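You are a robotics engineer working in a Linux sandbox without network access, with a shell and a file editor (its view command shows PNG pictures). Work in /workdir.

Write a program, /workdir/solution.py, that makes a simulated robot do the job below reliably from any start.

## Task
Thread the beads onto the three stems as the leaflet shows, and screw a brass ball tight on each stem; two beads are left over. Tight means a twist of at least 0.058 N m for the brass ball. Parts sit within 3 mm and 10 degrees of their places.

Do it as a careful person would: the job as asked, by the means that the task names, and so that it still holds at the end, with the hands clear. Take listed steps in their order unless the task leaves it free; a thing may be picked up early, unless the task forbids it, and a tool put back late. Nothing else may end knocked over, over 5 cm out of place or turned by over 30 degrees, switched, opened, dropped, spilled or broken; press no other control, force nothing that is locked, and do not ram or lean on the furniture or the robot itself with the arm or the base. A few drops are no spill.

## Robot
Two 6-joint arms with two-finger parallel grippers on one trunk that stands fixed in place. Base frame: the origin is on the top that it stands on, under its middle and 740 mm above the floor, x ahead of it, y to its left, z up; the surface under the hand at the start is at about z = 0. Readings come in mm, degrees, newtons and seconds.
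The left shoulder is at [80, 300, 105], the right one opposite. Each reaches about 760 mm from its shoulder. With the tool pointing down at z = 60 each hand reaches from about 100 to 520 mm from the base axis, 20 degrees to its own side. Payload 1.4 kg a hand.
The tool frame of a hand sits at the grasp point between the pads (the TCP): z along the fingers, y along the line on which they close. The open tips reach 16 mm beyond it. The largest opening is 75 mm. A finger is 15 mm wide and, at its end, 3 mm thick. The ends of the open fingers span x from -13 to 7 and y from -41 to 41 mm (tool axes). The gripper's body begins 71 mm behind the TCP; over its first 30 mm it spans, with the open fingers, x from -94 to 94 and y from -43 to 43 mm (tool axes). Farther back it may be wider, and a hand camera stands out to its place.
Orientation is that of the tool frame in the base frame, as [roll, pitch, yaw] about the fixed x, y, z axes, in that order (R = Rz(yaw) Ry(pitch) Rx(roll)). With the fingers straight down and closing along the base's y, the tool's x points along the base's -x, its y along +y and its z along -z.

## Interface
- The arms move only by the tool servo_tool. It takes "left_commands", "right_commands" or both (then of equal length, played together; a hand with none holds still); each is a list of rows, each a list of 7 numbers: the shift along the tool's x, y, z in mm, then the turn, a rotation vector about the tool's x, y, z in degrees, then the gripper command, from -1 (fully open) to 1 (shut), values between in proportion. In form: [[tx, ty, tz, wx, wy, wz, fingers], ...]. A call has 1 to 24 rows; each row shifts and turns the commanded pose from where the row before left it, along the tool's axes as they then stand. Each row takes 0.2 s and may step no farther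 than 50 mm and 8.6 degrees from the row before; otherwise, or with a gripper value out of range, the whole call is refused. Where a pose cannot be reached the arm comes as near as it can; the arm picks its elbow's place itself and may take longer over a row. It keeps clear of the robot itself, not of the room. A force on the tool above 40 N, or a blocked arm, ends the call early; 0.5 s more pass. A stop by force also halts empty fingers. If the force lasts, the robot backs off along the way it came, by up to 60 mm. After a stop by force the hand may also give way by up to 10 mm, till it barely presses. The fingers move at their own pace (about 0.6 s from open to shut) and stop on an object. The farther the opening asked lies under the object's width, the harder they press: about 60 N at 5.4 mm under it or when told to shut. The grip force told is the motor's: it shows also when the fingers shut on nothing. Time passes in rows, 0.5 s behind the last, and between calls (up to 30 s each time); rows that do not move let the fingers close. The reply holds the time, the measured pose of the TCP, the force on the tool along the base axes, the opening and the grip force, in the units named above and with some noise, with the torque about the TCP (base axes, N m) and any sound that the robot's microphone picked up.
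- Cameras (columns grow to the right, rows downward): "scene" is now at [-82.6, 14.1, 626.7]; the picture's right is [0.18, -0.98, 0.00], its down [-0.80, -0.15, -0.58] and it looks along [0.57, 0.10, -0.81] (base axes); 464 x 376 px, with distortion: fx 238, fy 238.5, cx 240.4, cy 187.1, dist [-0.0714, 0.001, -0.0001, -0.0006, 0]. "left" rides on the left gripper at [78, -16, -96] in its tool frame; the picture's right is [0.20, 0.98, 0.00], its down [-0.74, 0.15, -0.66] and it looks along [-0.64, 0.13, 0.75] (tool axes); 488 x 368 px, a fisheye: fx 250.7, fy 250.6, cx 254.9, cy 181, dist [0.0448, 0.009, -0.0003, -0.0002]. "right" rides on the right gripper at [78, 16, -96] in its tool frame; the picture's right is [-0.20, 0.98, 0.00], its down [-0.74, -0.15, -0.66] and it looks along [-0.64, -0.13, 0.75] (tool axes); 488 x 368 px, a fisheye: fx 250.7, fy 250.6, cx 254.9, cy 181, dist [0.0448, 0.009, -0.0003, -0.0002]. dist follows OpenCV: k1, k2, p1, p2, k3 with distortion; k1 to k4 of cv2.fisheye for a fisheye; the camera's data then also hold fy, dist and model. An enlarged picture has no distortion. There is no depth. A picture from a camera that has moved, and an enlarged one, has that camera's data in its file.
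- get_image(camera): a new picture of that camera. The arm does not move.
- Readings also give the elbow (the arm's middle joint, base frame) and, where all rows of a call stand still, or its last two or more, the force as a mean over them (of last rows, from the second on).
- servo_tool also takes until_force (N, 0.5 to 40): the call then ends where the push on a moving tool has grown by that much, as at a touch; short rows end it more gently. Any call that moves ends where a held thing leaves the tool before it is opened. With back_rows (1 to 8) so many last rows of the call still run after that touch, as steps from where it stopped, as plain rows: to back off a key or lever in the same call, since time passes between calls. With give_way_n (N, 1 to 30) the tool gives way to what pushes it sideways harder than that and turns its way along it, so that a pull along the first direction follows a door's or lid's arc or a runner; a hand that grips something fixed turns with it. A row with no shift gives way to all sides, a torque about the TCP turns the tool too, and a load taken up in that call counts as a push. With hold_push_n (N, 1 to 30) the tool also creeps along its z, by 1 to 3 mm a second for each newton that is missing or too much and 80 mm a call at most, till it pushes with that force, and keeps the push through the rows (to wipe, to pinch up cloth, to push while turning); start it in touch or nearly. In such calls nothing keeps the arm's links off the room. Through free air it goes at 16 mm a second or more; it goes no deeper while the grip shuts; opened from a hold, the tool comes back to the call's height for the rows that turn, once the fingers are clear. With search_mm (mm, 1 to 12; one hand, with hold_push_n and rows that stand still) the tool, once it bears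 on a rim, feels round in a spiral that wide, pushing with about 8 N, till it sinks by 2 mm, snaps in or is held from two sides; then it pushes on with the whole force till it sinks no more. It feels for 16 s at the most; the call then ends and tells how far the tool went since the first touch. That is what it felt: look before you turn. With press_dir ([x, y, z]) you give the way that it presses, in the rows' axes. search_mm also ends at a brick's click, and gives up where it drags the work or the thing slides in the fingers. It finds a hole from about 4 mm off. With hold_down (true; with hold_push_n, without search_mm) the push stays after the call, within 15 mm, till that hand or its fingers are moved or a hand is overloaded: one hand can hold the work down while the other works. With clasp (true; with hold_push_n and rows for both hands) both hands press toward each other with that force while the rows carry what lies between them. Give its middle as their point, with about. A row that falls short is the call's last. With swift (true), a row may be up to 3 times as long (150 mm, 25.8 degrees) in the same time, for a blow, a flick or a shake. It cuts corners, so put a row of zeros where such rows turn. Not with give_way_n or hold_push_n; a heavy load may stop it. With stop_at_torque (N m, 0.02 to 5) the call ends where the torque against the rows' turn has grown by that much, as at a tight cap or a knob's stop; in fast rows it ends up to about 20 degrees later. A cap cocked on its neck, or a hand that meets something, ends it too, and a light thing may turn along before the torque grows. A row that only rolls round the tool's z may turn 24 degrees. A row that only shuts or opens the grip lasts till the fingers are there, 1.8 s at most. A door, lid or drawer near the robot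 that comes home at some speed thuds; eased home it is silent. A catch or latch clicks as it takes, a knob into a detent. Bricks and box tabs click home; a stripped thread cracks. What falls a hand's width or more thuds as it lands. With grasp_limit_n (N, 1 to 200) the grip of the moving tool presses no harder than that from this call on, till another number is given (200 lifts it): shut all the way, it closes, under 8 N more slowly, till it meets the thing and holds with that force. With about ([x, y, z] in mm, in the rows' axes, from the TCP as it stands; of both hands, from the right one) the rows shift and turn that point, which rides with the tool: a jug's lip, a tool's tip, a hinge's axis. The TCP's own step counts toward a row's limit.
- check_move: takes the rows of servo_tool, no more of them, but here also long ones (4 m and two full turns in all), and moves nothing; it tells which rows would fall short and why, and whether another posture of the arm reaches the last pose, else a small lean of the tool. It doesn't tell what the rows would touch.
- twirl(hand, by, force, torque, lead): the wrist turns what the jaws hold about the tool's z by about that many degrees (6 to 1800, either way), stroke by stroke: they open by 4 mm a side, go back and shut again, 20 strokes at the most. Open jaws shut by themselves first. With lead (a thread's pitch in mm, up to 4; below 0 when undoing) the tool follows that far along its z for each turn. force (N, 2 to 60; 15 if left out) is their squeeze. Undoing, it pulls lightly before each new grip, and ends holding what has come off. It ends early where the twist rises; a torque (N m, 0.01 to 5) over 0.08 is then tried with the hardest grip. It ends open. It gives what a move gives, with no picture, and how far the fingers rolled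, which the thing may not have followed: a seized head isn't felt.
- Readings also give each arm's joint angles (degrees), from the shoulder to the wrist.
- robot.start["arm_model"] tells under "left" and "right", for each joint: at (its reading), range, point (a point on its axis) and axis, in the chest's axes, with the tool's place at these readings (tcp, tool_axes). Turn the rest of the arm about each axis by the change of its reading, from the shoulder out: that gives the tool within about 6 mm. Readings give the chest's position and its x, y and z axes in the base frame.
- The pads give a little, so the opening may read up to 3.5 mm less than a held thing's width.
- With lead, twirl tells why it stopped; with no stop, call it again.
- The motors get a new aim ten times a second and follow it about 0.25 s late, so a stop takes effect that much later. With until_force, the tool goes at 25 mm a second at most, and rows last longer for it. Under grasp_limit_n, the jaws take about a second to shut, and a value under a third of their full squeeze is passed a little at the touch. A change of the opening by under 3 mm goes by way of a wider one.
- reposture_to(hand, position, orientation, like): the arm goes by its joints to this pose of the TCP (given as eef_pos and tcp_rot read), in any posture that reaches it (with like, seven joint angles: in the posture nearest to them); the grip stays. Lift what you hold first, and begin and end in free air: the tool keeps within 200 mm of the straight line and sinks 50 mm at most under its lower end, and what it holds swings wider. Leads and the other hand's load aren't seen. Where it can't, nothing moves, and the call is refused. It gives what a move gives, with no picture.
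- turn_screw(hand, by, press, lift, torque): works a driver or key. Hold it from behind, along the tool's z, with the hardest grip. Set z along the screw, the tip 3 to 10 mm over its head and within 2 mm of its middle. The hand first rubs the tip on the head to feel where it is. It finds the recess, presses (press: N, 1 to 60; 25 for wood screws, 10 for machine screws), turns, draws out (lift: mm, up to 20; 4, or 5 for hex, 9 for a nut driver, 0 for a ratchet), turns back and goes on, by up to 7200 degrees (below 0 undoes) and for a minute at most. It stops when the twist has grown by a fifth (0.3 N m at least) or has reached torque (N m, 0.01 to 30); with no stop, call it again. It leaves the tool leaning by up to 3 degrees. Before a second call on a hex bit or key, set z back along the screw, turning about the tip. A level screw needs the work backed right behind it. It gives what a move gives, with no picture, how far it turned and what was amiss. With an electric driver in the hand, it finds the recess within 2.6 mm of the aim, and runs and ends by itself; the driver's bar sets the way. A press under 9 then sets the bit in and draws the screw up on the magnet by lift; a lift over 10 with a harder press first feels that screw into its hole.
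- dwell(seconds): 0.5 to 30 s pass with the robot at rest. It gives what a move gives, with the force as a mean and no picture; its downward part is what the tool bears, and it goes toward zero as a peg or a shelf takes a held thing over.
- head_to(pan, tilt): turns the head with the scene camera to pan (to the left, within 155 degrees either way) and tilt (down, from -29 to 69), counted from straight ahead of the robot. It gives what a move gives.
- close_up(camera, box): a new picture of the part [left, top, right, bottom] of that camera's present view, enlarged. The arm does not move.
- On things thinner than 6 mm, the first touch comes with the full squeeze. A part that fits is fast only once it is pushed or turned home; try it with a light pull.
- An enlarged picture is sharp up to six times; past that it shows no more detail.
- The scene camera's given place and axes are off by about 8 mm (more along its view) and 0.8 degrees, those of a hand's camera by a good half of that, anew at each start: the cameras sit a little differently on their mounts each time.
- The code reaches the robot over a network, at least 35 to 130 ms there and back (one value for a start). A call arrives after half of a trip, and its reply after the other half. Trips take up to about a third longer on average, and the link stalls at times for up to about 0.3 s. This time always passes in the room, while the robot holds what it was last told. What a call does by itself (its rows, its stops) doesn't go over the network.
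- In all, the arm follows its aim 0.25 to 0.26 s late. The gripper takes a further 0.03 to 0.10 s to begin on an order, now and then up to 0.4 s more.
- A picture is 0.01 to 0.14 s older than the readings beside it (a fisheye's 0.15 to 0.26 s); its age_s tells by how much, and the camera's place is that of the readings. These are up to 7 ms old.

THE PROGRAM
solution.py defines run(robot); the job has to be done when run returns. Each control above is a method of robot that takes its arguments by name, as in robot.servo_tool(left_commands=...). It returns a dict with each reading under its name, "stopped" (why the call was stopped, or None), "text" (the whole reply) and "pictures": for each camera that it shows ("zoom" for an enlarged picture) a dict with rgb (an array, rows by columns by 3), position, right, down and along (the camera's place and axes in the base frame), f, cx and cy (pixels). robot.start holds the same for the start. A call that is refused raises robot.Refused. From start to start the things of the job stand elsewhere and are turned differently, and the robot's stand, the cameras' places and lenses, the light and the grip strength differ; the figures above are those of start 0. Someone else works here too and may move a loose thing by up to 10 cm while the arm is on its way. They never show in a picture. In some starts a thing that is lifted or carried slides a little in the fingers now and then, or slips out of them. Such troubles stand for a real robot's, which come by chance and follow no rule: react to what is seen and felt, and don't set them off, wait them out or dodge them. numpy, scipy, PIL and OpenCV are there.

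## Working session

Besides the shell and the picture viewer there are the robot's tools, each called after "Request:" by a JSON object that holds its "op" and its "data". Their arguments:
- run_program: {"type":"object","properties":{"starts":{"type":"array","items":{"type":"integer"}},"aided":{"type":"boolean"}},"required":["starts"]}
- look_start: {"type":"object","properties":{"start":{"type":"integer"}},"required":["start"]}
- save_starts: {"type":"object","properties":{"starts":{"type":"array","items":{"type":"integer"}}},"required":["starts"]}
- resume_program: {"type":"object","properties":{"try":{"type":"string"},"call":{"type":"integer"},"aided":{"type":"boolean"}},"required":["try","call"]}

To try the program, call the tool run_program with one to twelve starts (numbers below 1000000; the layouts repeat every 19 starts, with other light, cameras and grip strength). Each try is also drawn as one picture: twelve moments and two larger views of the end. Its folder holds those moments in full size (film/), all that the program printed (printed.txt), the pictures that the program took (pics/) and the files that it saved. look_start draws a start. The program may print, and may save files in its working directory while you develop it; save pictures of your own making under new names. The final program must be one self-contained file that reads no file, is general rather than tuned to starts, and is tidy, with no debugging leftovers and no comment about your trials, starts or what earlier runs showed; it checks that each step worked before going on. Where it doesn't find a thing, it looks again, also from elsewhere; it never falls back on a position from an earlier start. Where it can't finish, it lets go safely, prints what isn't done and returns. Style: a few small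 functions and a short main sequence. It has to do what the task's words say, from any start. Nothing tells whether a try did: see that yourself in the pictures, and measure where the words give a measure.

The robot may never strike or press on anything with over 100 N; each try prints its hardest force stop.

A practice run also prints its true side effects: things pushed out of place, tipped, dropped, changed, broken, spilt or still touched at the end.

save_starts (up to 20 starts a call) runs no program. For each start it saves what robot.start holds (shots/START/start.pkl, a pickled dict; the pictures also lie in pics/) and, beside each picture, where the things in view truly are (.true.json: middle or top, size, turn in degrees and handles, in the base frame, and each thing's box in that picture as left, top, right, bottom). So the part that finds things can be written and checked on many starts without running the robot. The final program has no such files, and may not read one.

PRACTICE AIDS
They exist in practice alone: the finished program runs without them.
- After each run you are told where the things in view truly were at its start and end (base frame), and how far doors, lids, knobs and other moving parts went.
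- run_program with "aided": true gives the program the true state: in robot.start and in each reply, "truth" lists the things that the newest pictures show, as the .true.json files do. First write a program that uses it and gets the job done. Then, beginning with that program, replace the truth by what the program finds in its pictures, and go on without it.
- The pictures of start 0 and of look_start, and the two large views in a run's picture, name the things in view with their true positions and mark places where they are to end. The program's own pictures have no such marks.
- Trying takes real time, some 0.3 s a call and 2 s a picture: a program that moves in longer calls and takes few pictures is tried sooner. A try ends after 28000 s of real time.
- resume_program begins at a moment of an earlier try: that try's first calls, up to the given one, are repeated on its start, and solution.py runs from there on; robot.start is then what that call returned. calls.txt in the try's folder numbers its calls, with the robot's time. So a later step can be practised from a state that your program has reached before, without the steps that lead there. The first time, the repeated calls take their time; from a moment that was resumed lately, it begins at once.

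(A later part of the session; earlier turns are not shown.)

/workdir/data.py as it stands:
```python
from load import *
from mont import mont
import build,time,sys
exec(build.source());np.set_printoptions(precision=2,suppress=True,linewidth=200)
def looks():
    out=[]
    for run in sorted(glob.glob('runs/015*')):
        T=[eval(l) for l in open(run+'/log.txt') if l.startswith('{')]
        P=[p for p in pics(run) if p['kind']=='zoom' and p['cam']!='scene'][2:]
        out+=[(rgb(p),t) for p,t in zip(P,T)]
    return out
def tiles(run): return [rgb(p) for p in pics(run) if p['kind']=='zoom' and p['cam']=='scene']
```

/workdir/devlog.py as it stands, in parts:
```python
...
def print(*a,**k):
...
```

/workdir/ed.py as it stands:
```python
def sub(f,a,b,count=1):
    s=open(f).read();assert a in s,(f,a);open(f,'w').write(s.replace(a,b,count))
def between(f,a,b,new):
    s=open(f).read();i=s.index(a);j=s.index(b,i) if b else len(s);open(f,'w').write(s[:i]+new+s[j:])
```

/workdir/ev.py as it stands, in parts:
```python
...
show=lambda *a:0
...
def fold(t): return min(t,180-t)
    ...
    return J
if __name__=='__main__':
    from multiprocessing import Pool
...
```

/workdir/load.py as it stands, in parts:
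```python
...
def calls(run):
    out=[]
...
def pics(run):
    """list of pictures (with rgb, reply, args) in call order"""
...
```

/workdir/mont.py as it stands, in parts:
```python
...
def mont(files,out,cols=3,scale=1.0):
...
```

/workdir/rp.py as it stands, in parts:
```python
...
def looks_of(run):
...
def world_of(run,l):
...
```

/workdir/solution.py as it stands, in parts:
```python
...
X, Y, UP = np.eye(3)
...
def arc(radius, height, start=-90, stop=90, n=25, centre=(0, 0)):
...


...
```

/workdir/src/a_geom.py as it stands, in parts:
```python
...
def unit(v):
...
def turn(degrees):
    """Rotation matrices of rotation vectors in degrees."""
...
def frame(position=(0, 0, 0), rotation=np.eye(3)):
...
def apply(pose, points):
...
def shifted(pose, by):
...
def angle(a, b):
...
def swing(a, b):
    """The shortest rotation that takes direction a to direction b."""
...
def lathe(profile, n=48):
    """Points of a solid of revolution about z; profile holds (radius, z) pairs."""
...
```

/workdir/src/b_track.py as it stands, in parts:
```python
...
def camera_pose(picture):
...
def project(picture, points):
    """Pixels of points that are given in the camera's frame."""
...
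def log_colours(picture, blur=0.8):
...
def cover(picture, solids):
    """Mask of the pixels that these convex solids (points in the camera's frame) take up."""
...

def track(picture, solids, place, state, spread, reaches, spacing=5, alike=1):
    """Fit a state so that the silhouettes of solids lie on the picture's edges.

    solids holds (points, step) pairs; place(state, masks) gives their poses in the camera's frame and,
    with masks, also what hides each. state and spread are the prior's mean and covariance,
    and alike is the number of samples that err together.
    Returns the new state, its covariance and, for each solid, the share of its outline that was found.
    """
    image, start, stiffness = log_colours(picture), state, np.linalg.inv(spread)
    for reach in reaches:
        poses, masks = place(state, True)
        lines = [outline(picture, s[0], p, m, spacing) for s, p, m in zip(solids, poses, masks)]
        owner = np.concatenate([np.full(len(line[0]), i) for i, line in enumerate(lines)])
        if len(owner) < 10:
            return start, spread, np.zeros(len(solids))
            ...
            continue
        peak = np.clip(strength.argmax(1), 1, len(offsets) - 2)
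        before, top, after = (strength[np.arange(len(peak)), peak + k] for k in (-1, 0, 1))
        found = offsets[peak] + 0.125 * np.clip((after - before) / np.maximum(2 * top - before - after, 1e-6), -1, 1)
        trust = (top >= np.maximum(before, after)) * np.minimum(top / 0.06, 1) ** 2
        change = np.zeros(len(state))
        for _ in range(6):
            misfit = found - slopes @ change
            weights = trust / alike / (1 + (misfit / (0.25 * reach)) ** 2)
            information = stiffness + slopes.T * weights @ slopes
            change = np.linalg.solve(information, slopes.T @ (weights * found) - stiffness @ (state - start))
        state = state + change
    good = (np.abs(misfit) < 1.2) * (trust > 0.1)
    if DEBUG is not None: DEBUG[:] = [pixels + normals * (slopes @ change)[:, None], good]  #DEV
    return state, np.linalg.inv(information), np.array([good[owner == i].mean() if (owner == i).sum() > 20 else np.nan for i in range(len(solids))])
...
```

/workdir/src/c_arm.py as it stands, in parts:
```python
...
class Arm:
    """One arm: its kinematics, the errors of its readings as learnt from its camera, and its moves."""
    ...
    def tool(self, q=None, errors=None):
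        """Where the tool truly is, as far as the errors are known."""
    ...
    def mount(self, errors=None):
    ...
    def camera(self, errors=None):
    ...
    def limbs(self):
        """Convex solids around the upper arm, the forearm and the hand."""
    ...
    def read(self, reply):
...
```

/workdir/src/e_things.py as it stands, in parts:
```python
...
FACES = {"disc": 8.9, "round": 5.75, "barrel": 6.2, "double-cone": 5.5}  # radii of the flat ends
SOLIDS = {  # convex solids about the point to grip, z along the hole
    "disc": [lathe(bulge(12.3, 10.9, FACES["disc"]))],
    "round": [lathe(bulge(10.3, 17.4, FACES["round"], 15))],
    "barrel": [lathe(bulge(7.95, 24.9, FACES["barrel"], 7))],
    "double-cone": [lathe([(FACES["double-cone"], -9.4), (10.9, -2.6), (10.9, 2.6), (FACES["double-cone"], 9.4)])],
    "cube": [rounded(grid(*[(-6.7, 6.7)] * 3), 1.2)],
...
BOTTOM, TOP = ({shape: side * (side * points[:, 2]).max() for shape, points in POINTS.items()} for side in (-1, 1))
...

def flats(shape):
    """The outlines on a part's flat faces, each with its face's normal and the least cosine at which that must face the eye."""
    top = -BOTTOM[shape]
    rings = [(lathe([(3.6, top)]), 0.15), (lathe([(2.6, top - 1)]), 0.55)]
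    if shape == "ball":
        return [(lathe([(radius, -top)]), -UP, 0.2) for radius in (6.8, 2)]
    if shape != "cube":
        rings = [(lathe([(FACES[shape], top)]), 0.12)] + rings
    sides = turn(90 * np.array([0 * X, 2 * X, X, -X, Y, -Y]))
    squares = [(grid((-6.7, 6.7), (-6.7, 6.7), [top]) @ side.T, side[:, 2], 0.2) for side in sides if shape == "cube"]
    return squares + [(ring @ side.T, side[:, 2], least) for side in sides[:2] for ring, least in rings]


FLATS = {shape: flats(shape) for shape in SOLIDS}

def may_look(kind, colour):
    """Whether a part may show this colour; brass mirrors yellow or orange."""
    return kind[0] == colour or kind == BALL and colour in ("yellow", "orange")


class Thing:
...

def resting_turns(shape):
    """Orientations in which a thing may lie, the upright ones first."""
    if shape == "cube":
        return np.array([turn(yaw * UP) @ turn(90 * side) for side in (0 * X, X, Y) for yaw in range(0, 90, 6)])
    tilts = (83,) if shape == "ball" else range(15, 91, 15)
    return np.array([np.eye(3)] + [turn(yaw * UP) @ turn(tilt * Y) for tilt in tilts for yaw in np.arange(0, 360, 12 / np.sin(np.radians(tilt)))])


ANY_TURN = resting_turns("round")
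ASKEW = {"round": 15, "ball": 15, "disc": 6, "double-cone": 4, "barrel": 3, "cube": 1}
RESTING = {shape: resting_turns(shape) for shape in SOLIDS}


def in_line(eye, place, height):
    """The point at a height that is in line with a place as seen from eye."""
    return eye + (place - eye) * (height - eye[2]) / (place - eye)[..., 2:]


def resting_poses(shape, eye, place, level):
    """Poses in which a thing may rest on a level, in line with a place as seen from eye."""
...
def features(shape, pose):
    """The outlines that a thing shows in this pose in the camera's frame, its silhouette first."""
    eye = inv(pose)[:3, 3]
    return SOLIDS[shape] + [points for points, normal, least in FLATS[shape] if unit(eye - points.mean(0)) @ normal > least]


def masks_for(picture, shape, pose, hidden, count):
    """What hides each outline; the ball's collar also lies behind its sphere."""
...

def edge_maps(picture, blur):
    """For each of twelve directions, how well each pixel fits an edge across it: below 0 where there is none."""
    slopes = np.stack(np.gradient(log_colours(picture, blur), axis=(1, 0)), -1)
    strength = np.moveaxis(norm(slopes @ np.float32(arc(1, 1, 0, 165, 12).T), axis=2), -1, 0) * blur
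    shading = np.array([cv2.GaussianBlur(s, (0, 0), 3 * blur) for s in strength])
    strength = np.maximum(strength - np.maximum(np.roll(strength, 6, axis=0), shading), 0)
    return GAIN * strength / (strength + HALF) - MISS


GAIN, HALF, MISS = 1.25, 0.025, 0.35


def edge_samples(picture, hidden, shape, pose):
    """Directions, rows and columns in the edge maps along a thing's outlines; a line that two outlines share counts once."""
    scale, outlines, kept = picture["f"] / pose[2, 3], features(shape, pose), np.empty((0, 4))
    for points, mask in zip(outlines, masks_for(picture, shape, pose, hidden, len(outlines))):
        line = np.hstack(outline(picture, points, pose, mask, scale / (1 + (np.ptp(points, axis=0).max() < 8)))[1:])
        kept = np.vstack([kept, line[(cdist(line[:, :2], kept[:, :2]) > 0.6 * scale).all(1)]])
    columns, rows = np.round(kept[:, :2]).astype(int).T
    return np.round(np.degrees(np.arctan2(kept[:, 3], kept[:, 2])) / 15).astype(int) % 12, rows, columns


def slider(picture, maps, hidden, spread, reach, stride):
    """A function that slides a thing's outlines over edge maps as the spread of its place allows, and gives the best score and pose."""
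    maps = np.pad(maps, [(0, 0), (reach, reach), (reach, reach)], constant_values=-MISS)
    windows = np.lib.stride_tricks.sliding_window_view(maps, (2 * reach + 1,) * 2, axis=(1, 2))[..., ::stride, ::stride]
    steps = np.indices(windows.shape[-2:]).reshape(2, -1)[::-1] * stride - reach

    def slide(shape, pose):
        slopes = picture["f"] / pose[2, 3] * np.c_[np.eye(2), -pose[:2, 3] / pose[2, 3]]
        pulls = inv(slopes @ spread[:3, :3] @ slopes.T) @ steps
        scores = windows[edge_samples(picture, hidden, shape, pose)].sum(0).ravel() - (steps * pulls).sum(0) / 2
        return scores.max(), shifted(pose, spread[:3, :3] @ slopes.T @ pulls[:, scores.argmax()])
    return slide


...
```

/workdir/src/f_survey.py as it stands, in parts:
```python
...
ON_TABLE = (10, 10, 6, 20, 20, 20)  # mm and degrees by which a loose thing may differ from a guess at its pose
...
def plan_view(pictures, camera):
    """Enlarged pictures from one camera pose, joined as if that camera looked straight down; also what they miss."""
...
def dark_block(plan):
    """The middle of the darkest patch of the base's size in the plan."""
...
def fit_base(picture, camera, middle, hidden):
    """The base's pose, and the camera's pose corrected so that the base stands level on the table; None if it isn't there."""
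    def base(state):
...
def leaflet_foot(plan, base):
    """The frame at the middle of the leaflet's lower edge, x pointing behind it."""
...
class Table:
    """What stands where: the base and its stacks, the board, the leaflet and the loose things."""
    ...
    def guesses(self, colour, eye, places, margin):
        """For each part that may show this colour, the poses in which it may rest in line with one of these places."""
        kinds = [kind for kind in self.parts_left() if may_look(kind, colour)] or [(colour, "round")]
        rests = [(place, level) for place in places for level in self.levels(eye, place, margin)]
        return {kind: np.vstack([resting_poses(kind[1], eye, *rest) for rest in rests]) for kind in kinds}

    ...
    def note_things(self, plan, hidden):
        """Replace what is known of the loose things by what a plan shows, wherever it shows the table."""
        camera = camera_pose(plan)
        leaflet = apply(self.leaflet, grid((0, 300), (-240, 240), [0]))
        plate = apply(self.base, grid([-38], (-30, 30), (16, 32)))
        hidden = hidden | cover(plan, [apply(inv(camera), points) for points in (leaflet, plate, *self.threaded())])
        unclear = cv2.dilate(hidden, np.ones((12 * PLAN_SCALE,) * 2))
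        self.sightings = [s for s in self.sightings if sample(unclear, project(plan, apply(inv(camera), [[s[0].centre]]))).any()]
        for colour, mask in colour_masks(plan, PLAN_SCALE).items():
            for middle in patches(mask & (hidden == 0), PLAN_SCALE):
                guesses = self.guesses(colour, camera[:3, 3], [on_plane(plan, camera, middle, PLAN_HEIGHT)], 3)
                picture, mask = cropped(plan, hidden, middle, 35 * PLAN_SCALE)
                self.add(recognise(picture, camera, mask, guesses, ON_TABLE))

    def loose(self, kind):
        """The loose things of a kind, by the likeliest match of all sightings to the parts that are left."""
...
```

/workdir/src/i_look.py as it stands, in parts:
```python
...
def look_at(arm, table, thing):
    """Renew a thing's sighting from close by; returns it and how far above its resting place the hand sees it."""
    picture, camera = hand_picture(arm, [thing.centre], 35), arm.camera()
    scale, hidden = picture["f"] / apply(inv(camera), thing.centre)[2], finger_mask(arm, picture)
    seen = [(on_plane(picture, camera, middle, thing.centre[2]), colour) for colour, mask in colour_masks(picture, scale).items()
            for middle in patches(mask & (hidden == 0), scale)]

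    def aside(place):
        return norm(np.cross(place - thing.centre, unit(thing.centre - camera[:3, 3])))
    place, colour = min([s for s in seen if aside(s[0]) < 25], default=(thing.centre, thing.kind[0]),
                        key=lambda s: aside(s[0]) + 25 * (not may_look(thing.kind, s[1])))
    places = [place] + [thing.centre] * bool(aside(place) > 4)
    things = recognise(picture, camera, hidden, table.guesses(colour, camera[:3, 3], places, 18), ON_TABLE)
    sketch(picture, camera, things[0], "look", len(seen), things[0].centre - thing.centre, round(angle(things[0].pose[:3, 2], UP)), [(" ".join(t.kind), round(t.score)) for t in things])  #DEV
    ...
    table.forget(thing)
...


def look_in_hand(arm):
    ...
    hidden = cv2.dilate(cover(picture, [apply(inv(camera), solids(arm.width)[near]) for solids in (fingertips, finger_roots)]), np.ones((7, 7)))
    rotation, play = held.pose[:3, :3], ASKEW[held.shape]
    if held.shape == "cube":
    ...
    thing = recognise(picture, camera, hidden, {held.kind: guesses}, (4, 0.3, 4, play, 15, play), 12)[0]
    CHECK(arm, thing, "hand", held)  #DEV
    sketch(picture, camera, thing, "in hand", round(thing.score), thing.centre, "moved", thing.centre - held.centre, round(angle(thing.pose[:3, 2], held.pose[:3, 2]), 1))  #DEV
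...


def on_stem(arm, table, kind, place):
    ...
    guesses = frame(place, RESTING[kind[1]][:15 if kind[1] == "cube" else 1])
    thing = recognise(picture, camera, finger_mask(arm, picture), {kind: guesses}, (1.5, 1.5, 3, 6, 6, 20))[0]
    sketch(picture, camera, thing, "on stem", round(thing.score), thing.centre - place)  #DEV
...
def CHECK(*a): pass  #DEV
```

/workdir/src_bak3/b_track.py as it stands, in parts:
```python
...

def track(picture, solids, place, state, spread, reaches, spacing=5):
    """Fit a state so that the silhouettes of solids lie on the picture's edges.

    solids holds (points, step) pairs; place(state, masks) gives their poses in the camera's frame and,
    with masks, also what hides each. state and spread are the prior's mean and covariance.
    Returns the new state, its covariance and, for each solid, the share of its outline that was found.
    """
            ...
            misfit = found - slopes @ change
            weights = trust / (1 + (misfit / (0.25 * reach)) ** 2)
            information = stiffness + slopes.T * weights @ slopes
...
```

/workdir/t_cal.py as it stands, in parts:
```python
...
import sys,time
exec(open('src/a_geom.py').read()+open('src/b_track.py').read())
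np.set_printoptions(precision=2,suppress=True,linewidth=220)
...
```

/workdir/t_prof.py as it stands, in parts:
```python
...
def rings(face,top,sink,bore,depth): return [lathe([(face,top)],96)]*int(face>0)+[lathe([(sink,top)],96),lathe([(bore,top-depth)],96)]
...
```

View /workdir/v/a.png

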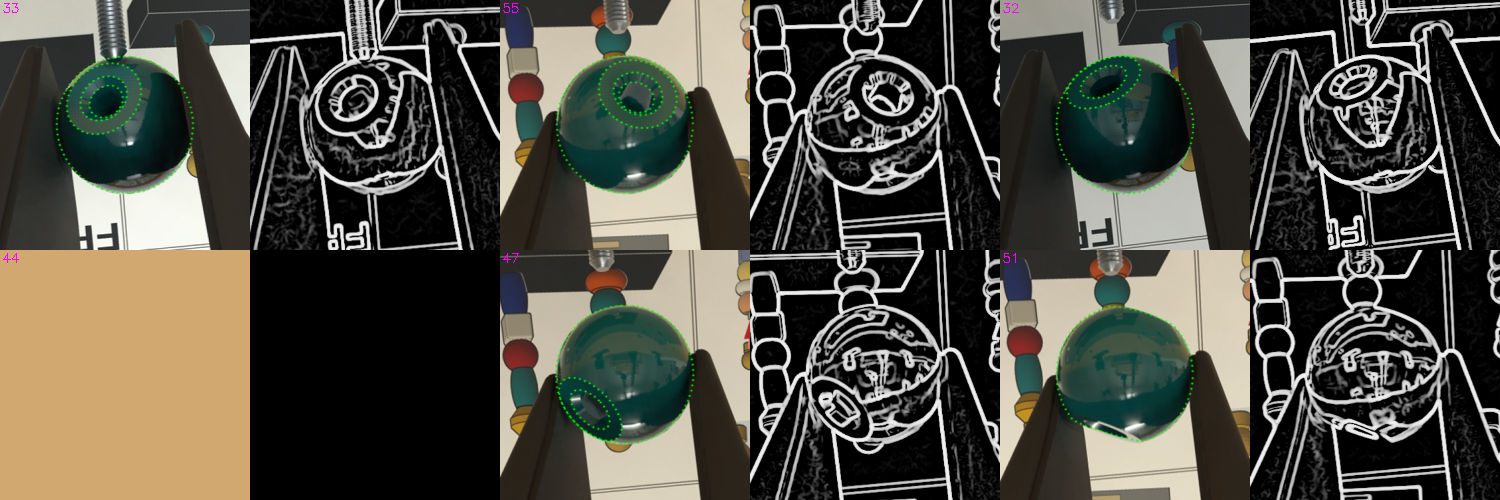

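```bash
cd /workdir && export OMP_NUM_THREADS=1 OPENBLAS_NUM_THREADS=1; python3 - <<'E'
from ed import *
f='src/e_things.py'
between(f,'def resting_turns(','def in_line(','''def resting_turns(shape):
    """Orientations in which a thing may lie: the upright one first, and any first part of the rest evenly spread."""
    if shape == "cube":
        return np.array([turn(yaw * UP) @ turn(90 * side) for side in (0 * X, X, Y) for yaw in range(0, 90, 6)])
    height, around = (np.arange(60 if shape == "ball" else 900)[:, None] * [0.7548777, 0.5698403] % 1).T
    tilts = 83 * (height > 0) if shape == "ball" else np.degrees(np.arccos(1 - height))
    return turn(np.outer(360 * around, UP)) @ turn(np.outer(tilts, Y))


RESTING = {shape: resting_turns(shape) for shape in SOLIDS}


''')
between(f,'def edge_maps(','def edge_samples(','''def edge_maps(picture, blur):
    """For each of twelve directions, how well each pixel fits an edge across it: below 0 where there is none."""
    slopes = np.stack(np.gradient(log_colours(picture, blur), axis=(1, 0)), -1)
    strength = np.moveaxis(norm(slopes @ np.float32(arc(1, 1, 0, 165, 12).T), axis=2), -1, 0) * blur
    shading = np.array([cv2.GaussianBlur(s, (0, 0), 3 * blur) for s in strength])
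    strength = np.maximum(strength - np.maximum(np.roll(strength, 6, axis=0), shading), 0)
    return 1.25 * strength / (strength + 0.025) - 0.35


''')
between(f,'def slider(',None,'''def slide(picture, windows, hidden, shape, pose, spread):
    """Slide a thing's outlines over the edge maps as the spread of its place allows; returns the best score and pose."""
    slopes = picture["f"] / pose[2, 3] * np.c_[np.eye(2), -pose[:2, 3] / pose[2, 3]]
    steps = 2 * (np.indices(windows.shape[-2:]).reshape(2, -1)[::-1] - windows.shape[-1] // 2)
    pulls = inv(slopes @ spread[:3, :3] @ slopes.T) @ steps
    scores = windows[edge_samples(picture, hidden, shape, pose)].sum(0).ravel() - (steps * pulls).sum(0) / 2
    return scores.max(), shifted(pose, spread[:3, :3] @ slopes.T @ pulls[:, scores.argmax()])


def refine(picture, hidden, shape, pose, spread):
    """Fit a thing's pose in the camera's frame to the picture's edges, which glossy rims shift alike over long stretches."""
    solids = [(points, differs) for points in features(shape, pose)]

    def place(state, masks):
        now = frame(pose[:3, 3] + state[:3], turn(state[3:]) @ pose[:3, :3])
        return ([now] * len(solids), masks_for(picture, shape, now, hidden, len(solids))) if masks else [now] * len(solids)
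    return place(track(picture, solids, place, np.zeros(6), spread / 50, (4, 3, 2), 4)[0], False)[0]


def recognise(picture, camera, hidden, guesses, sigmas, faith, enough):
    """What the thing in a picture may be, likeliest first, each with a score of about the mm of outline found.

    guesses holds for each kind the poses that it may roughly have; all are tried only if the first ones don't score enough.
    The very first has the expected tilt, which adds faith to the score.
    sigmas tells how far the thing may lie from the best of them, in mm along and in degrees about each axis.
    """
    axes = np.kron(np.eye(2), camera[:3, :3].T)
    spread = axes * np.square(sigmas) @ axes.T
    scale = picture["f"] / (inv(camera) @ next(iter(guesses.values()))[0])[2, 3]
    reach, maps = 2 * int(3.5 * scale), edge_maps(picture, max(0.7, 0.2 * scale))
    windows = np.pad(maps, [(0, 0), (reach, reach), (reach, reach)])
    windows = np.lib.stride_tricks.sliding_window_view(windows, (2 * reach + 1,) * 2, axis=(1, 2))[..., ::2, ::2]

    def best_fit(kind, poses):
        shape = kind[1]
        tried = [slide(picture, windows, hidden, shape, pose, spread) for pose in poses]
        starts = [(tried[0][1], 0.003), (tried[0][1], 1)] + [(pose, 1) for _, pose in sorted(tried[1:], key=lambda t: -t[0])[:5]]
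        fits = np.array([refine(picture, hidden, shape, slide(picture, windows, hidden, shape, pose, spread)[1], spread * np.repeat([1, ease], 3))
                         for pose, ease in starts])
        scores = [maps[edge_samples(picture, hidden, shape, pose)].sum() for pose in fits]
        scores += faith * np.exp(-100 * (1 - (fits[:, :3, 2] @ poses[0, :3, 2]) ** 2))
        return Thing(kind, camera @ fits[scores.argmax()], scores.max())
    for count in (150, None):
        things = sorted((best_fit(kind, inv(camera) @ poses[:count]) for kind, poses in guesses.items()), key=lambda thing: -thing.score)
        if things[0].score >= enough:
            break
    return things
''')
sub('src/b_track.py','reaches, spacing=5, alike=1):','reaches, spacing=5):')
sub('src/b_track.py',"state and spread are the prior's mean and covariance,\n    and alike is the number of samples that err together.\n","state and spread are the prior's mean and covariance.\n")
sub('src/b_track.py','weights = trust / alike / (1 +','weights = trust / (1 +')
sub('src/f_survey.py','np.vstack([resting_poses(kind[1], eye, *rest) for rest in rests])','np.stack([resting_poses(kind[1], eye, *rest) for rest in rests], 1).reshape(-1, 4, 4)')
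sub('src/f_survey.py','guesses, ON_TABLE))','guesses, ON_TABLE, faith=4, enough=0))')
sub('src/i_look.py','places, 18), ON_TABLE)','places, 18), ON_TABLE, faith=4, enough=70)')
sub('src/i_look.py','(1.5, 1.5, 3, 6, 6, 20))[0]','(1.5, 1.5, 3, 6, 6, 20), faith=4, enough=0)[0]')
between('src/i_look.py','    rotation, play = held.pose[:3, :3], ASKEW','    CHECK(arm, thing, "hand"','''    rotation, play = held.pose[:3, :3], {"round": 15, "ball": 15, "disc": 6, "cube": 1}.get(held.shape, 3)
    if held.shape == "cube":
        rotation = rotation @ swing(np.round(rotation[1] * 0.75), rotation[1])
    turns = turn(np.outer(sorted(range(-176, 180, 4), key=abs), Y)) @ rotation
    others = RESTING["round"][np.abs(RESTING["round"][:, 1, 2]) < play / 15]
    centres = (held.centre + np.outer((0, -3.5, 3.5), unit(held.centre - camera[:3, 3]))) * [1, 0, 1] + 0.2 * Y
    guesses = np.vstack([frame(centres, turns[:, None]).reshape(-1, 4, 4), frame(centres[0], others[:0 if held.shape == "cube" else None])])
    thing = recognise(picture, camera, hidden, {held.kind: guesses}, (4, 0.3, 4, play, 15, play), faith=12, enough=55)[0]
''')
E
time python3 ev.py hand 024,025 "l['kind'][1] in ('round','disc','cube') and (run[-2:] in ('69','71','66') or l['kind']==('white','cube'))"; cp v/a.png v/b.png; time python3 ev.py look 024,025 "l['full'] and fold(l['full']['tilt'])>10"
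```

```text
133 looks; s each 1.39
disc          11 depth -1.3 sd 1.5 tilt>4: 1 >8: 0 score [21. 28. 86. 90.] other kind 0
round         33 depth 0.7 sd 1.1 tilt>4: 4 >8: 4 score [16. 29. 53. 87.] other kind 0
cube          89 depth 0.1 sd 1.7 tilt>4: 9 >8: 3 score [19. 29. 36. 51.] other kind 0
12 bad
86 looks; s each 3.46
disc          59 depth -0.5 sd 1.4 tilt>4: 0 >8: 0 score [ 36.  66. 101. 120.] other kind 0
round         16 depth 1.7 sd 2.2 tilt>4: 0 >8: 0 score [29. 33. 47. 64.] other kind 0
barrel         1 depth 0.5 sd 0.0 tilt>4: 0 >8: 0 score [60. 60. 60. 60.] other kind 0
cube          10 depth -0.0 sd 1.2 tilt>4: 0 >8: 0 score [26. 27. 31. 42.] other kind 0
1 bad
real	1m39.820s
user	3m4.226s
sys	0m2.968s

real	2m40.578s
user	4m55.809s
sys	0m2.767s
```

View /workdir/v/b.png

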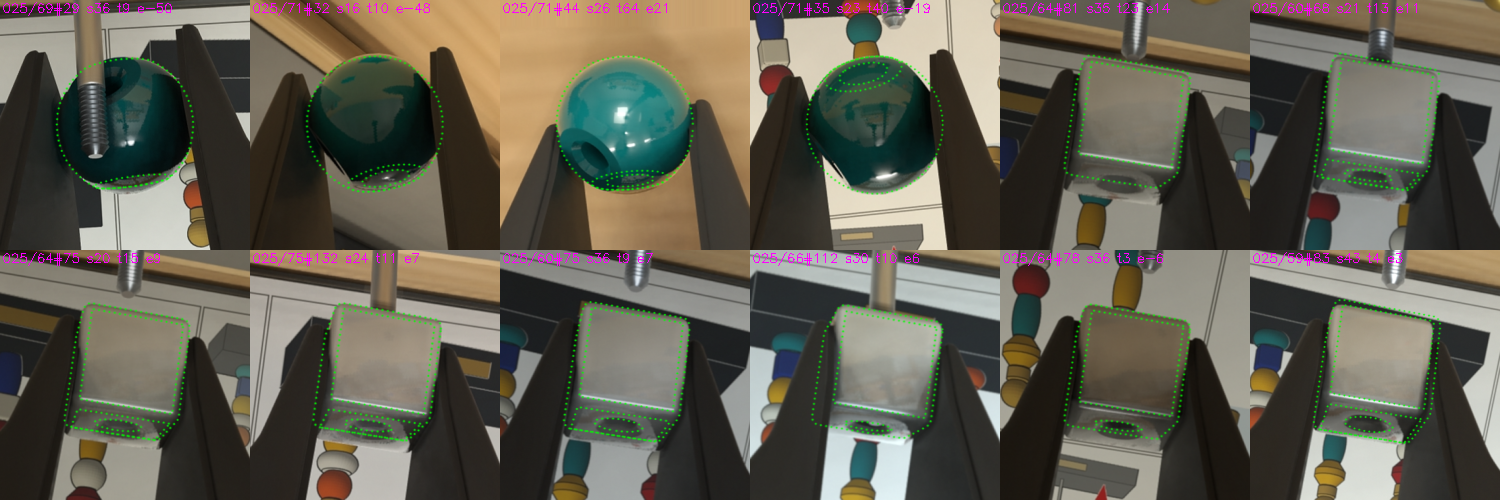

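```bash
cd /workdir && export OMP_NUM_THREADS=1 OPENBLAS_NUM_THREADS=1; cat > t_dbg.py <<'E'
exec(open('ev.py').read().split("if __name__")[0])
ims=[];E=[]
R={r['tag']:r for r in pickle.load(open('ev_hand.pkl','rb'))}
for run,shown in (('64',81),('60',68),('75',132),('66',112)):
    tag=f'025/{run}#{shown}';run='runs/025_start'+run;l=[l for l in looks_of(run) if l['shown']==shown][0];a,t,pic=world_of(run,l);cam=a.mount()
    pose=inv(cam)@R[tag]['pose'];scale=pic['f']/pose[2,3];maps=edge_maps(pic,.2*scale);none=np.zeros(maps.shape[1:],np.uint8)
    axes=np.kron(np.eye(2),cam[:3,:3].T);spread=axes*np.square((4,.3,4,1,1,1))@axes.T;reach=2*int(3.5*scale)
    W_=np.lib.stride_tricks.sliding_window_view(np.pad(maps,[(0,0),(reach,reach),(reach,reach)]),(2*reach+1,)*2,axis=(1,2))[...,::2,::2]
    out=[]
    for d in range(-20,21,2):
        p=inv(cam)@frame(R[tag]['pose'][:3,3],turn(d*Y)@R[tag]['pose'][:3,:3])
        C=[]
        for dz in (-4,-2,0,2,4):
            q=shifted(p,dz*unit(p[:3,3]));q=refine(pic,none,'cube',slide(pic,W_,none,'cube',q,spread)[1],spread);C.append((maps[edge_samples(pic,none,'cube',q)].sum(),q))
        s,q=max(C,key=lambda c:c[0]);out.append((round(fold(angle((a.tool()@cam@q)[:3,2],UP))),round(s),q))
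    print(tag,'true',l['full']['tilt'],l['full']['size'],l['width'],[o[:2] for o in out])
    q=min(out,key=lambda o:abs(o[0]-fold(l['full']['tilt'])))[2];im=pic['rgb'][...,::-1].copy()
    c=project(pic,q[:3,3]);h=int(13*scale);o=c-h
    im=cv2.resize(cv2.getRectSubPix(im,(2*h+1,2*h+1),tuple(map(float,c))),(375,375),interpolation=cv2.INTER_CUBIC)
    v=np.uint8(np.clip(maps.max(0)+.35,0,1.25)*200);v=cv2.resize(cv2.cvtColor(cv2.getRectSubPix(v,(2*h+1,)*2,tuple(map(float,c))),cv2.COLOR_GRAY2BGR),(375,375))
    _,r_,c_=edge_samples(pic,none,'cube',q)
    for u in zip(c_,r_):
        for i in (im,v): cv2.circle(i,tuple(np.round((u-o+.5)*375/(2*h+1)).astype(int)),1,(0,0,255),-1)
    ims.append(im);E.append(v)
mont(ims+E,'v/a.png',4)
E
python3 t_dbg.py
```

```text
025/64#81 true 9 [16.0, 16.0, 16.0] 15.9 [(3, 11), (5, 11), (7, 4), (8, 15), (11, 25), (13, 16), (14, 13), (17, 18), (19, 25), (21, 15), (23, 21), (25, 18), (27, 21), (29, 17), (31, 16), (33, 8), (35, 6), (37, 8), (39, 21), (41, 21), (43, 16)]
025/60#68 true 2 [16.0, 16.0, 16.0] 15.9 [(8, 2), (6, 5), (4, 6), (3, 4), (2, 7), (3, 15), (5, 17), (7, 11), (9, 8), (11, 12), (13, 17), (15, 16), (16, 20), (18, 15), (21, 8), (23, 3), (25, 9), (27, 5), (29, 6), (31, 6), (33, 8)]
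025/75#132 true 4 [16.0, 16.0, 16.0] 15.7 [(10, 6), (8, 14), (6, 12), (5, 12), (4, 16), (4, 19), (5, 23), (6, 19), (8, 11), (10, 22), (11, 25), (13, 23), (15, 14), (17, 12), (19, 18), (21, 15), (23, 16), (25, 16), (27, 15), (29, 17), (31, 15)]
025/66#112 true 4 [16.0, 16.0, 16.0] 15.7 [(10, 9), (8, 14), (7, 20), (5, 14), (3, 18), (3, 15), (3, 11), (5, 17), (7, 22), (8, 17), (10, 22), (12, 17), (14, 15), (16, 20), (18, 13), (20, 17), (22, 16), (24, 14), (26, 7), (28, 14), (30, 19)]
```

View /workdir/v/a.png

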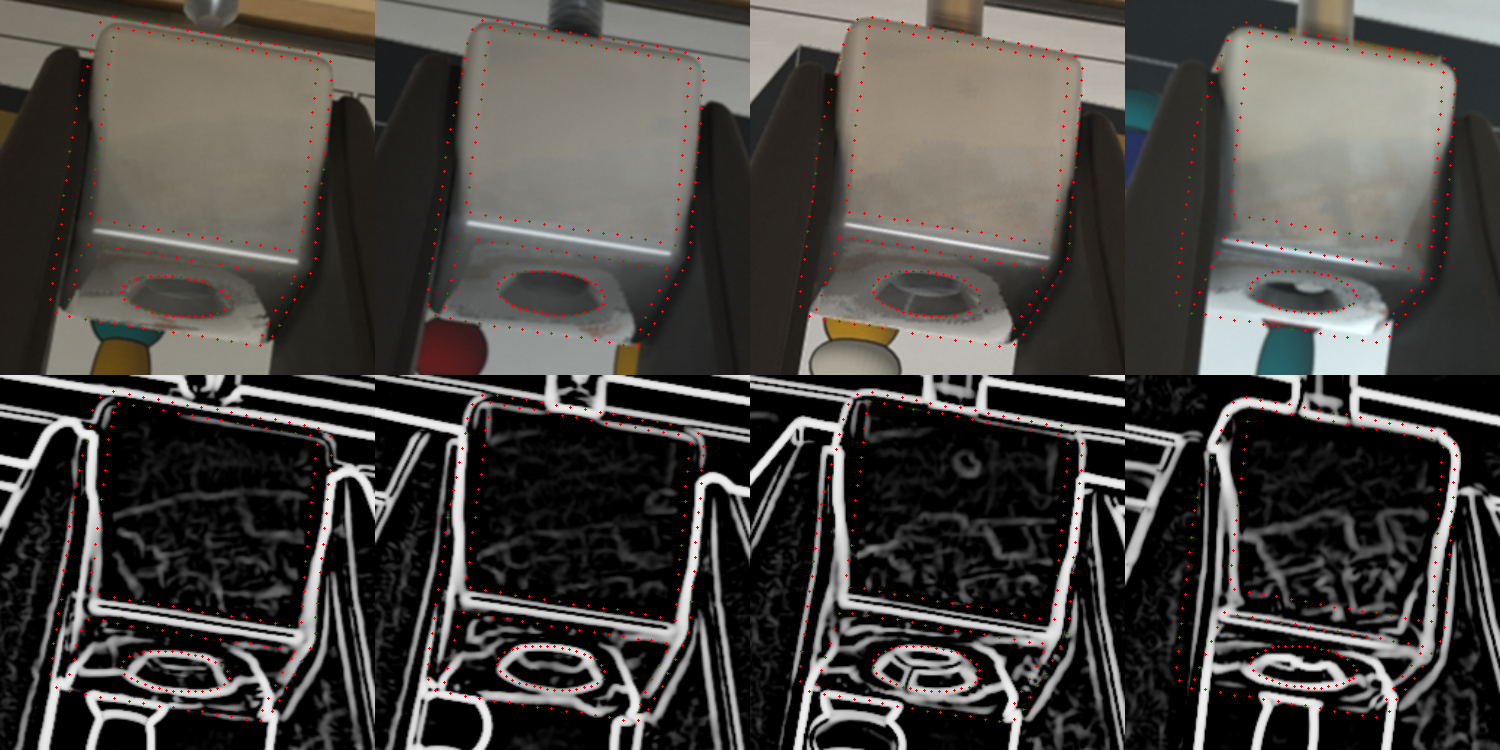

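```bash
cd /workdir && export OMP_NUM_THREADS=1 OPENBLAS_NUM_THREADS=1; python3 - <<'E'
from ed import *
f='src/e_things.py'
between(f,'def flats(','def may_look(','''def rings(shape):
    """The circles on a part's ends, each with the least cosine at which its end must face the eye for it to show."""
    top = -BOTTOM[shape]
    if shape == "ball":
        return [(lathe([(radius, -top)]), 0.2) for radius in (6.8, 2)]
    circles = ([(FACES[shape], top, 0.12)] if shape in FACES else []) + [(3.6, top, 0.15), (2.6, top - 1, 0.55)]
    return [(lathe([(radius, side * height)]), least) for side in (-1, 1) for radius, height, least in circles]


RINGS = {shape: rings(shape) for shape in SOLIDS}


''')
sub(f,'[points for points, normal, least in FLATS[shape] if unit(eye - points.mean(0)) @ normal > least]','[ring for ring, least in RINGS[shape] if unit(eye - ring[0] * UP)[2] * np.sign(ring[0, 2]) > least]')
E
time python3 ev.py hand 024,025 "l['kind'][1] in ('cube',)"; cp v/a.png v/b.png; time python3 ev.py look 024,025 "not l['full'] or fold(l['full']['tilt'])<=10 or l['kind'][1]=='cube'"
```

```text
119 looks; s each 0.82
cube         119 depth 0.1 sd 1.2 tilt>4: 0 >8: 0 score [31. 40. 48. 71.] other kind 0
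0 bad
219 looks; s each 1.97
disc          32 depth 1.4 sd 0.9 tilt>4: 0 >8: 0 score [ 20.  43.  81. 100.] other kind 0
round         87 depth 1.3 sd 1.0 tilt>4: 0 >8: 0 score [51. 71. 79. 99.] other kind 0
barrel        30 depth -0.4 sd 1.1 tilt>4: 0 >8: 0 score [59. 65. 70. 88.] other kind 0
double-cone   18 depth -0.2 sd 0.7 tilt>4: 0 >8: 0 score [64. 68. 73. 86.] other kind 0
cube          38 depth -0.3 sd 1.8 tilt>4: 1 >8: 0 score [40. 44. 67. 82.] other kind 0
ball           5 depth -1.0 sd 1.5 tilt>4: 0 >8: 0 score [49. 49. 51. 60.] other kind 0
4 bad
real	0m58.933s
user	1m38.978s
sys	0m2.334s

real	3m40.585s
user	7m10.289s
sys	0m5.554s
```

```bash
cd /workdir && export OMP_NUM_THREADS=1 OPENBLAS_NUM_THREADS=1; python3 - <<'E'
import pickle,numpy as np
from mont import mont
R=pickle.load(open('ev_look.pkl','rb'))
L=sorted(R,key=lambda r:r['score'])[:6]+sorted([r for r in R if r['margin']>0],key=lambda r:r['margin'])[:6]
for r in L: print(r['tag'],r['kind'],round(r['score']),round(r['margin']),round(r['view']),round(r['time'],1))
mont([r['im'] for r in L],'v/a.png',6)
E
cat t_sur.py
```

```text
024/11#117 ('yellow', 'round') -17 0 84 5.1
025/58#61 ('white', 'disc') -16 0 89 1.7
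025/72#26 ('orange', 'disc') 20 19 38 3.2
025/72#17 ('orange', 'disc') 29 28 38 2.7
024/0#126 ('brass', 'ball') 35 23 19 12.8
024/0#125 ('brass', 'ball') 40 14 53 8.0
024/0#132 ('brass', 'ball') 45 13 55 15.1
024/0#125 ('brass', 'ball') 40 14 53 8.0
025/62#43 ('red', 'double-cone') 69 19 48 3.8
025/73#46 ('red', 'double-cone') 74 19 50 1.0
025/66#78 ('red', 'double-cone') 66 19 48 3.4
025/72#26 ('orange', 'disc') 20 19 38 3.2
exec(open('data.py').read())
LAY=pickle.load(open('layouts.pkl','rb'))
def one(run):
    T=tiles(run)[:6];C=camera_pose(T[0]);t0=time.time()
    plan,missed=plan_view(T,C);m=dark_block(plan)
    p=min(T,key=lambda p:norm(project(p,apply(inv(C),m))-[232,190]))
    base,C2=fit_base(p,C,m,np.zeros((380,464),np.uint8))
    plan,missed=plan_view(T,C2);im=plan['rgb'][...,::-1].copy();P=camera_pose(plan)
    tb=Table(base,leaflet_foot(plan,base));tb.note_things(plan,missed)
    px=lambda x:np.int32(project(plan,apply(inv(P),x)))
    cv2.polylines(im,[px(apply(tb.leaflet,[[0,-216,0],[0,216,0]]))],True,(0,0,255),3)
    L=LAY[int(run.split('start')[1])%19];B=np.array([min((315,265),key=lambda x:abs(x-base[0,3])),min((55,5,-45,-95,-145),key=lambda y:abs(y-base[1,3])),0]);out=[];E=[]
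    for s in tb.sightings:
        c=apply(inv(base),s[0].centre)+B;t=min(L,key=lambda t:norm(c-t['centre']));e=c-t['centre']
        cv2.putText(im,s[0].shape[:4]+str(round(s[0].score)),px(s[0].centre)+[-40,-25],0,1.2,(255,0,255),3)
        if norm(e)<15: E.append(e)
        if ' '.join(s[0].kind) not in t['name'] or norm(e[:2])>3 or s[0].score-s[1].score<5: out.append(f"  {t['name']} {t['tilt']} {e} {[(x.kind[1],round(x.score),round(angle(x.pose[:3,2],UP))) for x in s]} {s[0].kind[0]} {c}")
    print(run,len(tb.sightings),len(L),apply(inv(base),tb.leaflet[:3,3]),np.median(np.abs(E),0),round(time.time()-t0),'\n'+'\n'.join(out),flush=True)
    return im
from multiprocessing import Pool
cv2.setNumThreads(1);show=lambda *a:0
mont(Pool(2).map(one,sorted(glob.glob('runs/015*')+glob.glob('runs/007*'))),'v/a.png',3,0.3)
```

View /workdir/v/a.png

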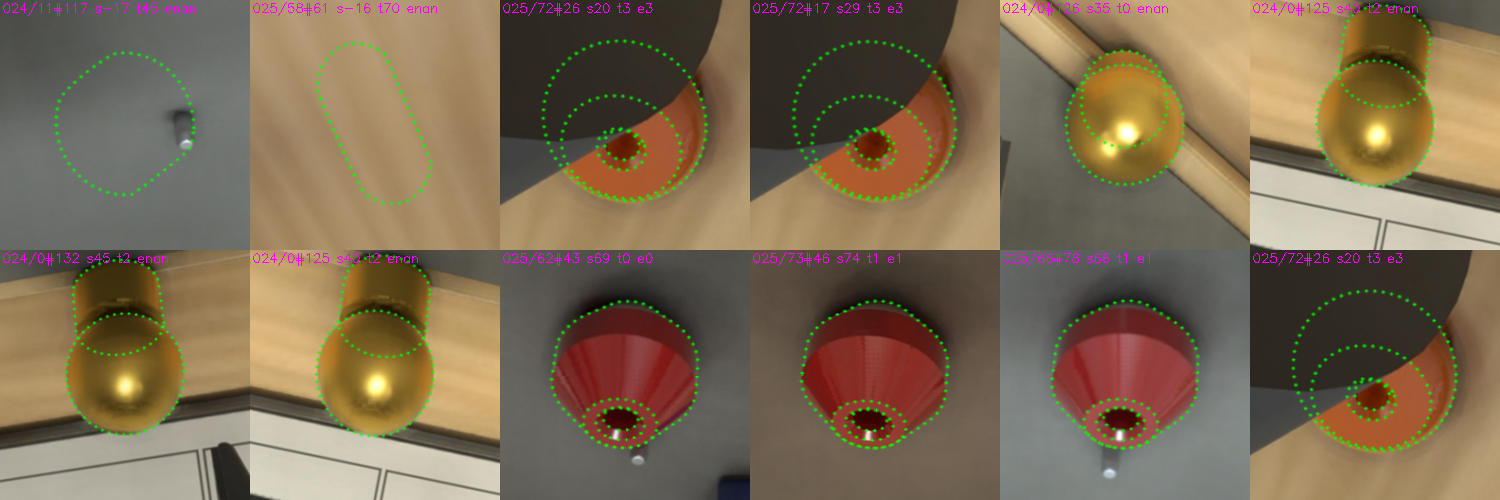

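```bash
cd /workdir && export OMP_NUM_THREADS=1 OPENBLAS_NUM_THREADS=1; cat > ev_sur.py <<'E'
exec(open('rp.py').read())
show=lambda *a:0
LAY=pickle.load(open('layouts.pkl','rb'))
_add=Table.add
def one(run):
    P=[p for p in pics(run) if p['cam']=='scene' and p['n']>0][:8];lens=rgb(P[0]);T=[rgb(p) for p in P[1:7]];eye=camera_pose(lens);t0=time.time()
    m=dark_block(plan_view(T,eye)[0]);base,eye=fit_base(rgb(P[7]),eye,m,np.zeros(P[7]['rgb'].shape[:2],np.uint8))
    plan,missed=plan_view(T,eye);tb=Table();tb.base=tb.board=base;tb.leaflet=leaflet_foot(plan,base)
    class R: start=calls(run)[0][3]
    arms=[Arm(R,s) for s in('left','right')]
    for a in arms: a.read(P[0]['reply'])
    ALL=[];Table.add=lambda s,things:(_add(s,things),ALL.append(things))
    tb.note_things(plan,missed|cover(plan,[apply(inv(camera_pose(plan)),limb) for arm in arms for limb in arm.limbs()]))
    B=np.array([min((315,265),key=lambda x:abs(x-base[0,3])),min((55,5,-45,-95,-145),key=lambda y:abs(y-base[1,3])),0]);out=[];S=[];F=[]
    L=[t for t in LAY[int(run.split('start')[1])%19] if 'bead' in t['name'] or 'ball' in t['name']]
    at=lambda th:apply(inv(base),th.centre)+B
    for t in L:
        kind=tuple(t['name'].split()[:2]);mine=[x for x in tb.loose(kind) if norm((at(x)-t['centre'])[:2])<12]
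        near=sorted(ALL,key=lambda s:norm((at(s[0])-t['centre'])[:2]))[0];d=norm((at(near[0])-t['centre'])[:2])
        tilt=min(t['tilt'],180-t['tilt'])
        if mine: S.append(mine[0].score);e=angle(mine[0].pose[:3,2],UP);e=min(e,180-e)
        if not mine or abs(e-tilt)>20 or norm((at(mine[0])-t['centre'])[:2])>5: out.append(f"    {'MISS' if not mine else 'off'} {t['name']} {t['centre']} tilt {tilt}: d {d:.0f} {[(x.kind[0][:3]+x.shape[:4],round(x.score),round(angle(x.pose[:3,2],UP))) for x in near]}")
    F=[(s[0].kind[0][:3]+s[0].shape[:4],round(s[0].score),*at(s[0])[:2].astype(int).tolist()) for s in ALL if min(norm((at(s[0])-t['centre'])[:2]) for t in L)>12]
    print(run[5:],len(tb.sightings),len(L),'scores',np.sort(S)[[0,1,len(S)//2]].round(),round(time.time()-t0),'s; others',F,*['\n'+o for o in out],flush=True)
from multiprocessing import Pool
cv2.setNumThreads(1);Pool(2).map(one,sorted(sum([glob.glob('runs/'+p+'*') for p in sys.argv[1].split(',')],[])),1)
E
python3 ev_sur.py 024,025
```

```text
024_start0 20 22 scores [14. 20. 35.] 14 s; others [] 
    off brass ball [479.0, 32.0, 25.0] tilt 0: d 11 [('braball', 49, 0), ('yelbarr', 29, 0), ('yelroun', 18, 74), ('yeldoub', 10, 90)] 
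    MISS bead threading board [350.0, -45.0, 9.0] tilt 0: d 135 [('whidisc', 47, 0), ('whicube', 12, 0), ('whiroun', 10, 58)] 
    MISS bead ornament leaflet [630.0, -58.0, 133.0] tilt 0: d 167 [('braball', 49, 0), ('yelbarr', 29, 0), ('yelroun', 18, 74), ('yeldoub', 10, 90)]
024_start11 20 16 scores [21. 24. 40.] 15 s; others [('tearoun', 48, 255, 40), ('redbarr', 41, 255, -340), ('braball', 38, 160, -305), ('braball', 26, 249, -153)] 
    MISS yellow barrel bead [405.0, -400.0, 8.0] tilt 87: d 5 [('yeldoub', 15, 76), ('yelroun', 13, 75), ('yelbarr', 11, 75), ('braball', 0, 84)]
025_start59 20 22 scores [17. 20. 38.] 15 s; others [] 
    MISS bead threading board [350.0, 5.0, 9.0] tilt 0: d 83 [('yelbarr', 32, 28), ('braball', 29, 0), ('yelroun', 20, 66), ('yeldoub', 10, 51)] 
    MISS bead ornament leaflet [633.0, -9.0, 133.0] tilt 0: d 151 [('braball', 26, 0), ('yelroun', 21, 60), ('yelbarr', 20, 32), ('yeldoub', 14, 62)]
025_start58 21 16 scores [29. 32. 46.] 16 s; others [('teadoub', 37, 255, 190), ('redbarr', 56, 255, -189), ('braball', 60, 486, 248), ('braball', 43, 387, 50), ('braball', 29, 478, 244), ('whicube', 16, 259, 561)] 
    MISS white cube bead [314.0, 367.0, 8.0] tilt 90: d 1 [('whicube', 15, 90), ('whiroun', 5, 61), ('whidisc', 2, 47)]
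025_start60 20 16 scores [38. 38. 57.] 14 s; others [('tearoun', 37, 255, 190), ('redbarr', 63, 255, -190), ('braball', 44, 440, 110), ('braball', 42, 379, -65)]
025_start61 20 16 scores [20. 36. 49.] 14 s; others [('teadoub', 43, 255, 140), ('redbarr', 52, 255, -240), ('braball', 30, 487, -6), ('braball', 43, 197, 144)]
025_start62 20 22 scores [16. 17. 42.] 17 s; others [] 
    MISS red round bead [119.0, 230.0, 9.0] tilt 0: d 1 [('oraroun', 64, 0), ('oradisc', 28, 26), ('braball', 11, 0)] 
    MISS orange round bead [293.0, 296.0, 9.0] tilt 0: d 0 [('oraroun', 41, 0), ('oradisc', 14, 23), ('braball', 0, 0)] 
    MISS bead threading board [300.0, -45.0, 9.0] tilt 0: d 128 [('braball', 43, 0), ('yelbarr', 26, 0), ('yelroun', 9, 63), ('yeldoub', 5, 26)] 
    MISS bead ornament leaflet [562.0, -11.0, 133.0] tilt 0: d 146 [('braball', 43, 0), ('yelbarr', 26, 0), ('yelroun', 9, 63), ('yeldoub', 5, 26)]
025_start64 19 16 scores [16. 21. 40.] 16 s; others [('tearoun', 33, 256, 140), ('redbarr', 33, 255, -239), ('braball', 42, 376, 345), ('braball', 43, 419, 38), ('braball', 41, 372, 343)] 
    MISS teal disc bead [268.0, -293.0, 11.0] tilt 53: d 7 [('teadisc', 7, 59), ('teabarr', 0, 77), ('teadoub', -3, 59), ('tearoun', -4, 60)]
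025_start66 19 16 scores [12. 27. 51.] 14 s; others [('teadoub', 53, 255, 89), ('redbarr', 44, 255, -289), ('braball', 41, 201, 199)]
025_start69 20 16 scores [13. 20. 29.] 15 s; others [('tearoun', 36, 255, 90), ('redbarr', 22, 255, -289), ('braball', 45, 486, -188), ('braball', 26, 203, 62), ('braball', 41, 470, -183)] 
    off teal round bead [200.0, -137.0, 10.0] tilt 44: d 1 [('tearoun', 13, 90), ('teadoub', 6, 90), ('teadisc', -2, 90), ('teabarr', -6, 0)] 
    MISS teal disc bead [308.0, -290.0, 18.0] tilt 0: d 0 [('teadisc', 8, 0), ('teadoub', -3, 33), ('tearoun', -4, 33), ('teabarr', -9, 26)]
025_start71 21 16 scores [26. 32. 53.] 16 s; others [('teadoub', 65, 255, -10), ('redbarr', 50, 255, -390), ('braball', 56, 236, 190), ('braball', 39, 209, -12), ('whidisc', 13, 610, -396)]
025_start72 19 16 scores [14. 17. 32.] 15 s; others [('tearoun', 42, 205, 140), ('redbarr', 31, 205, -239), ('yelbarr', 28, 428, 86), ('yelbarr', 24, 179, -56)] 
    MISS orange round bead [353.0, 321.0, 9.0] tilt 0: d 1 [('oraroun', 11, 0), ('braball', 4, 0), ('oradisc', 3, 55)]
025_start73 20 16 scores [15. 25. 38.] 15 s; others [('tearoun', 53, 206, 90), ('redbarr', 27, 205, -289), ('braball', 26, 381, 108), ('yelbarr', 12, 329, -41)]
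025_start75 20 16 scores [37. 39. 58.] 15 s; others [('teadoub', 58, 205, 139), ('redbarr', 48, 205, -240), ('braball', 43, 317, 311), ('braball', 41, 121, 53)] 
    MISS red round bead [140.0, 276.0, 9.0] tilt 0: d 1 [('oraroun', 88, 0), ('oradisc', 37, 23), ('braball', 6, 0)] 
    MISS orange round bead [345.0, 262.0, 21.0] tilt 0: d 0 [('oraroun', 32, 0), ('oradisc', 13, 23), ('braball', -1, 0)]
```

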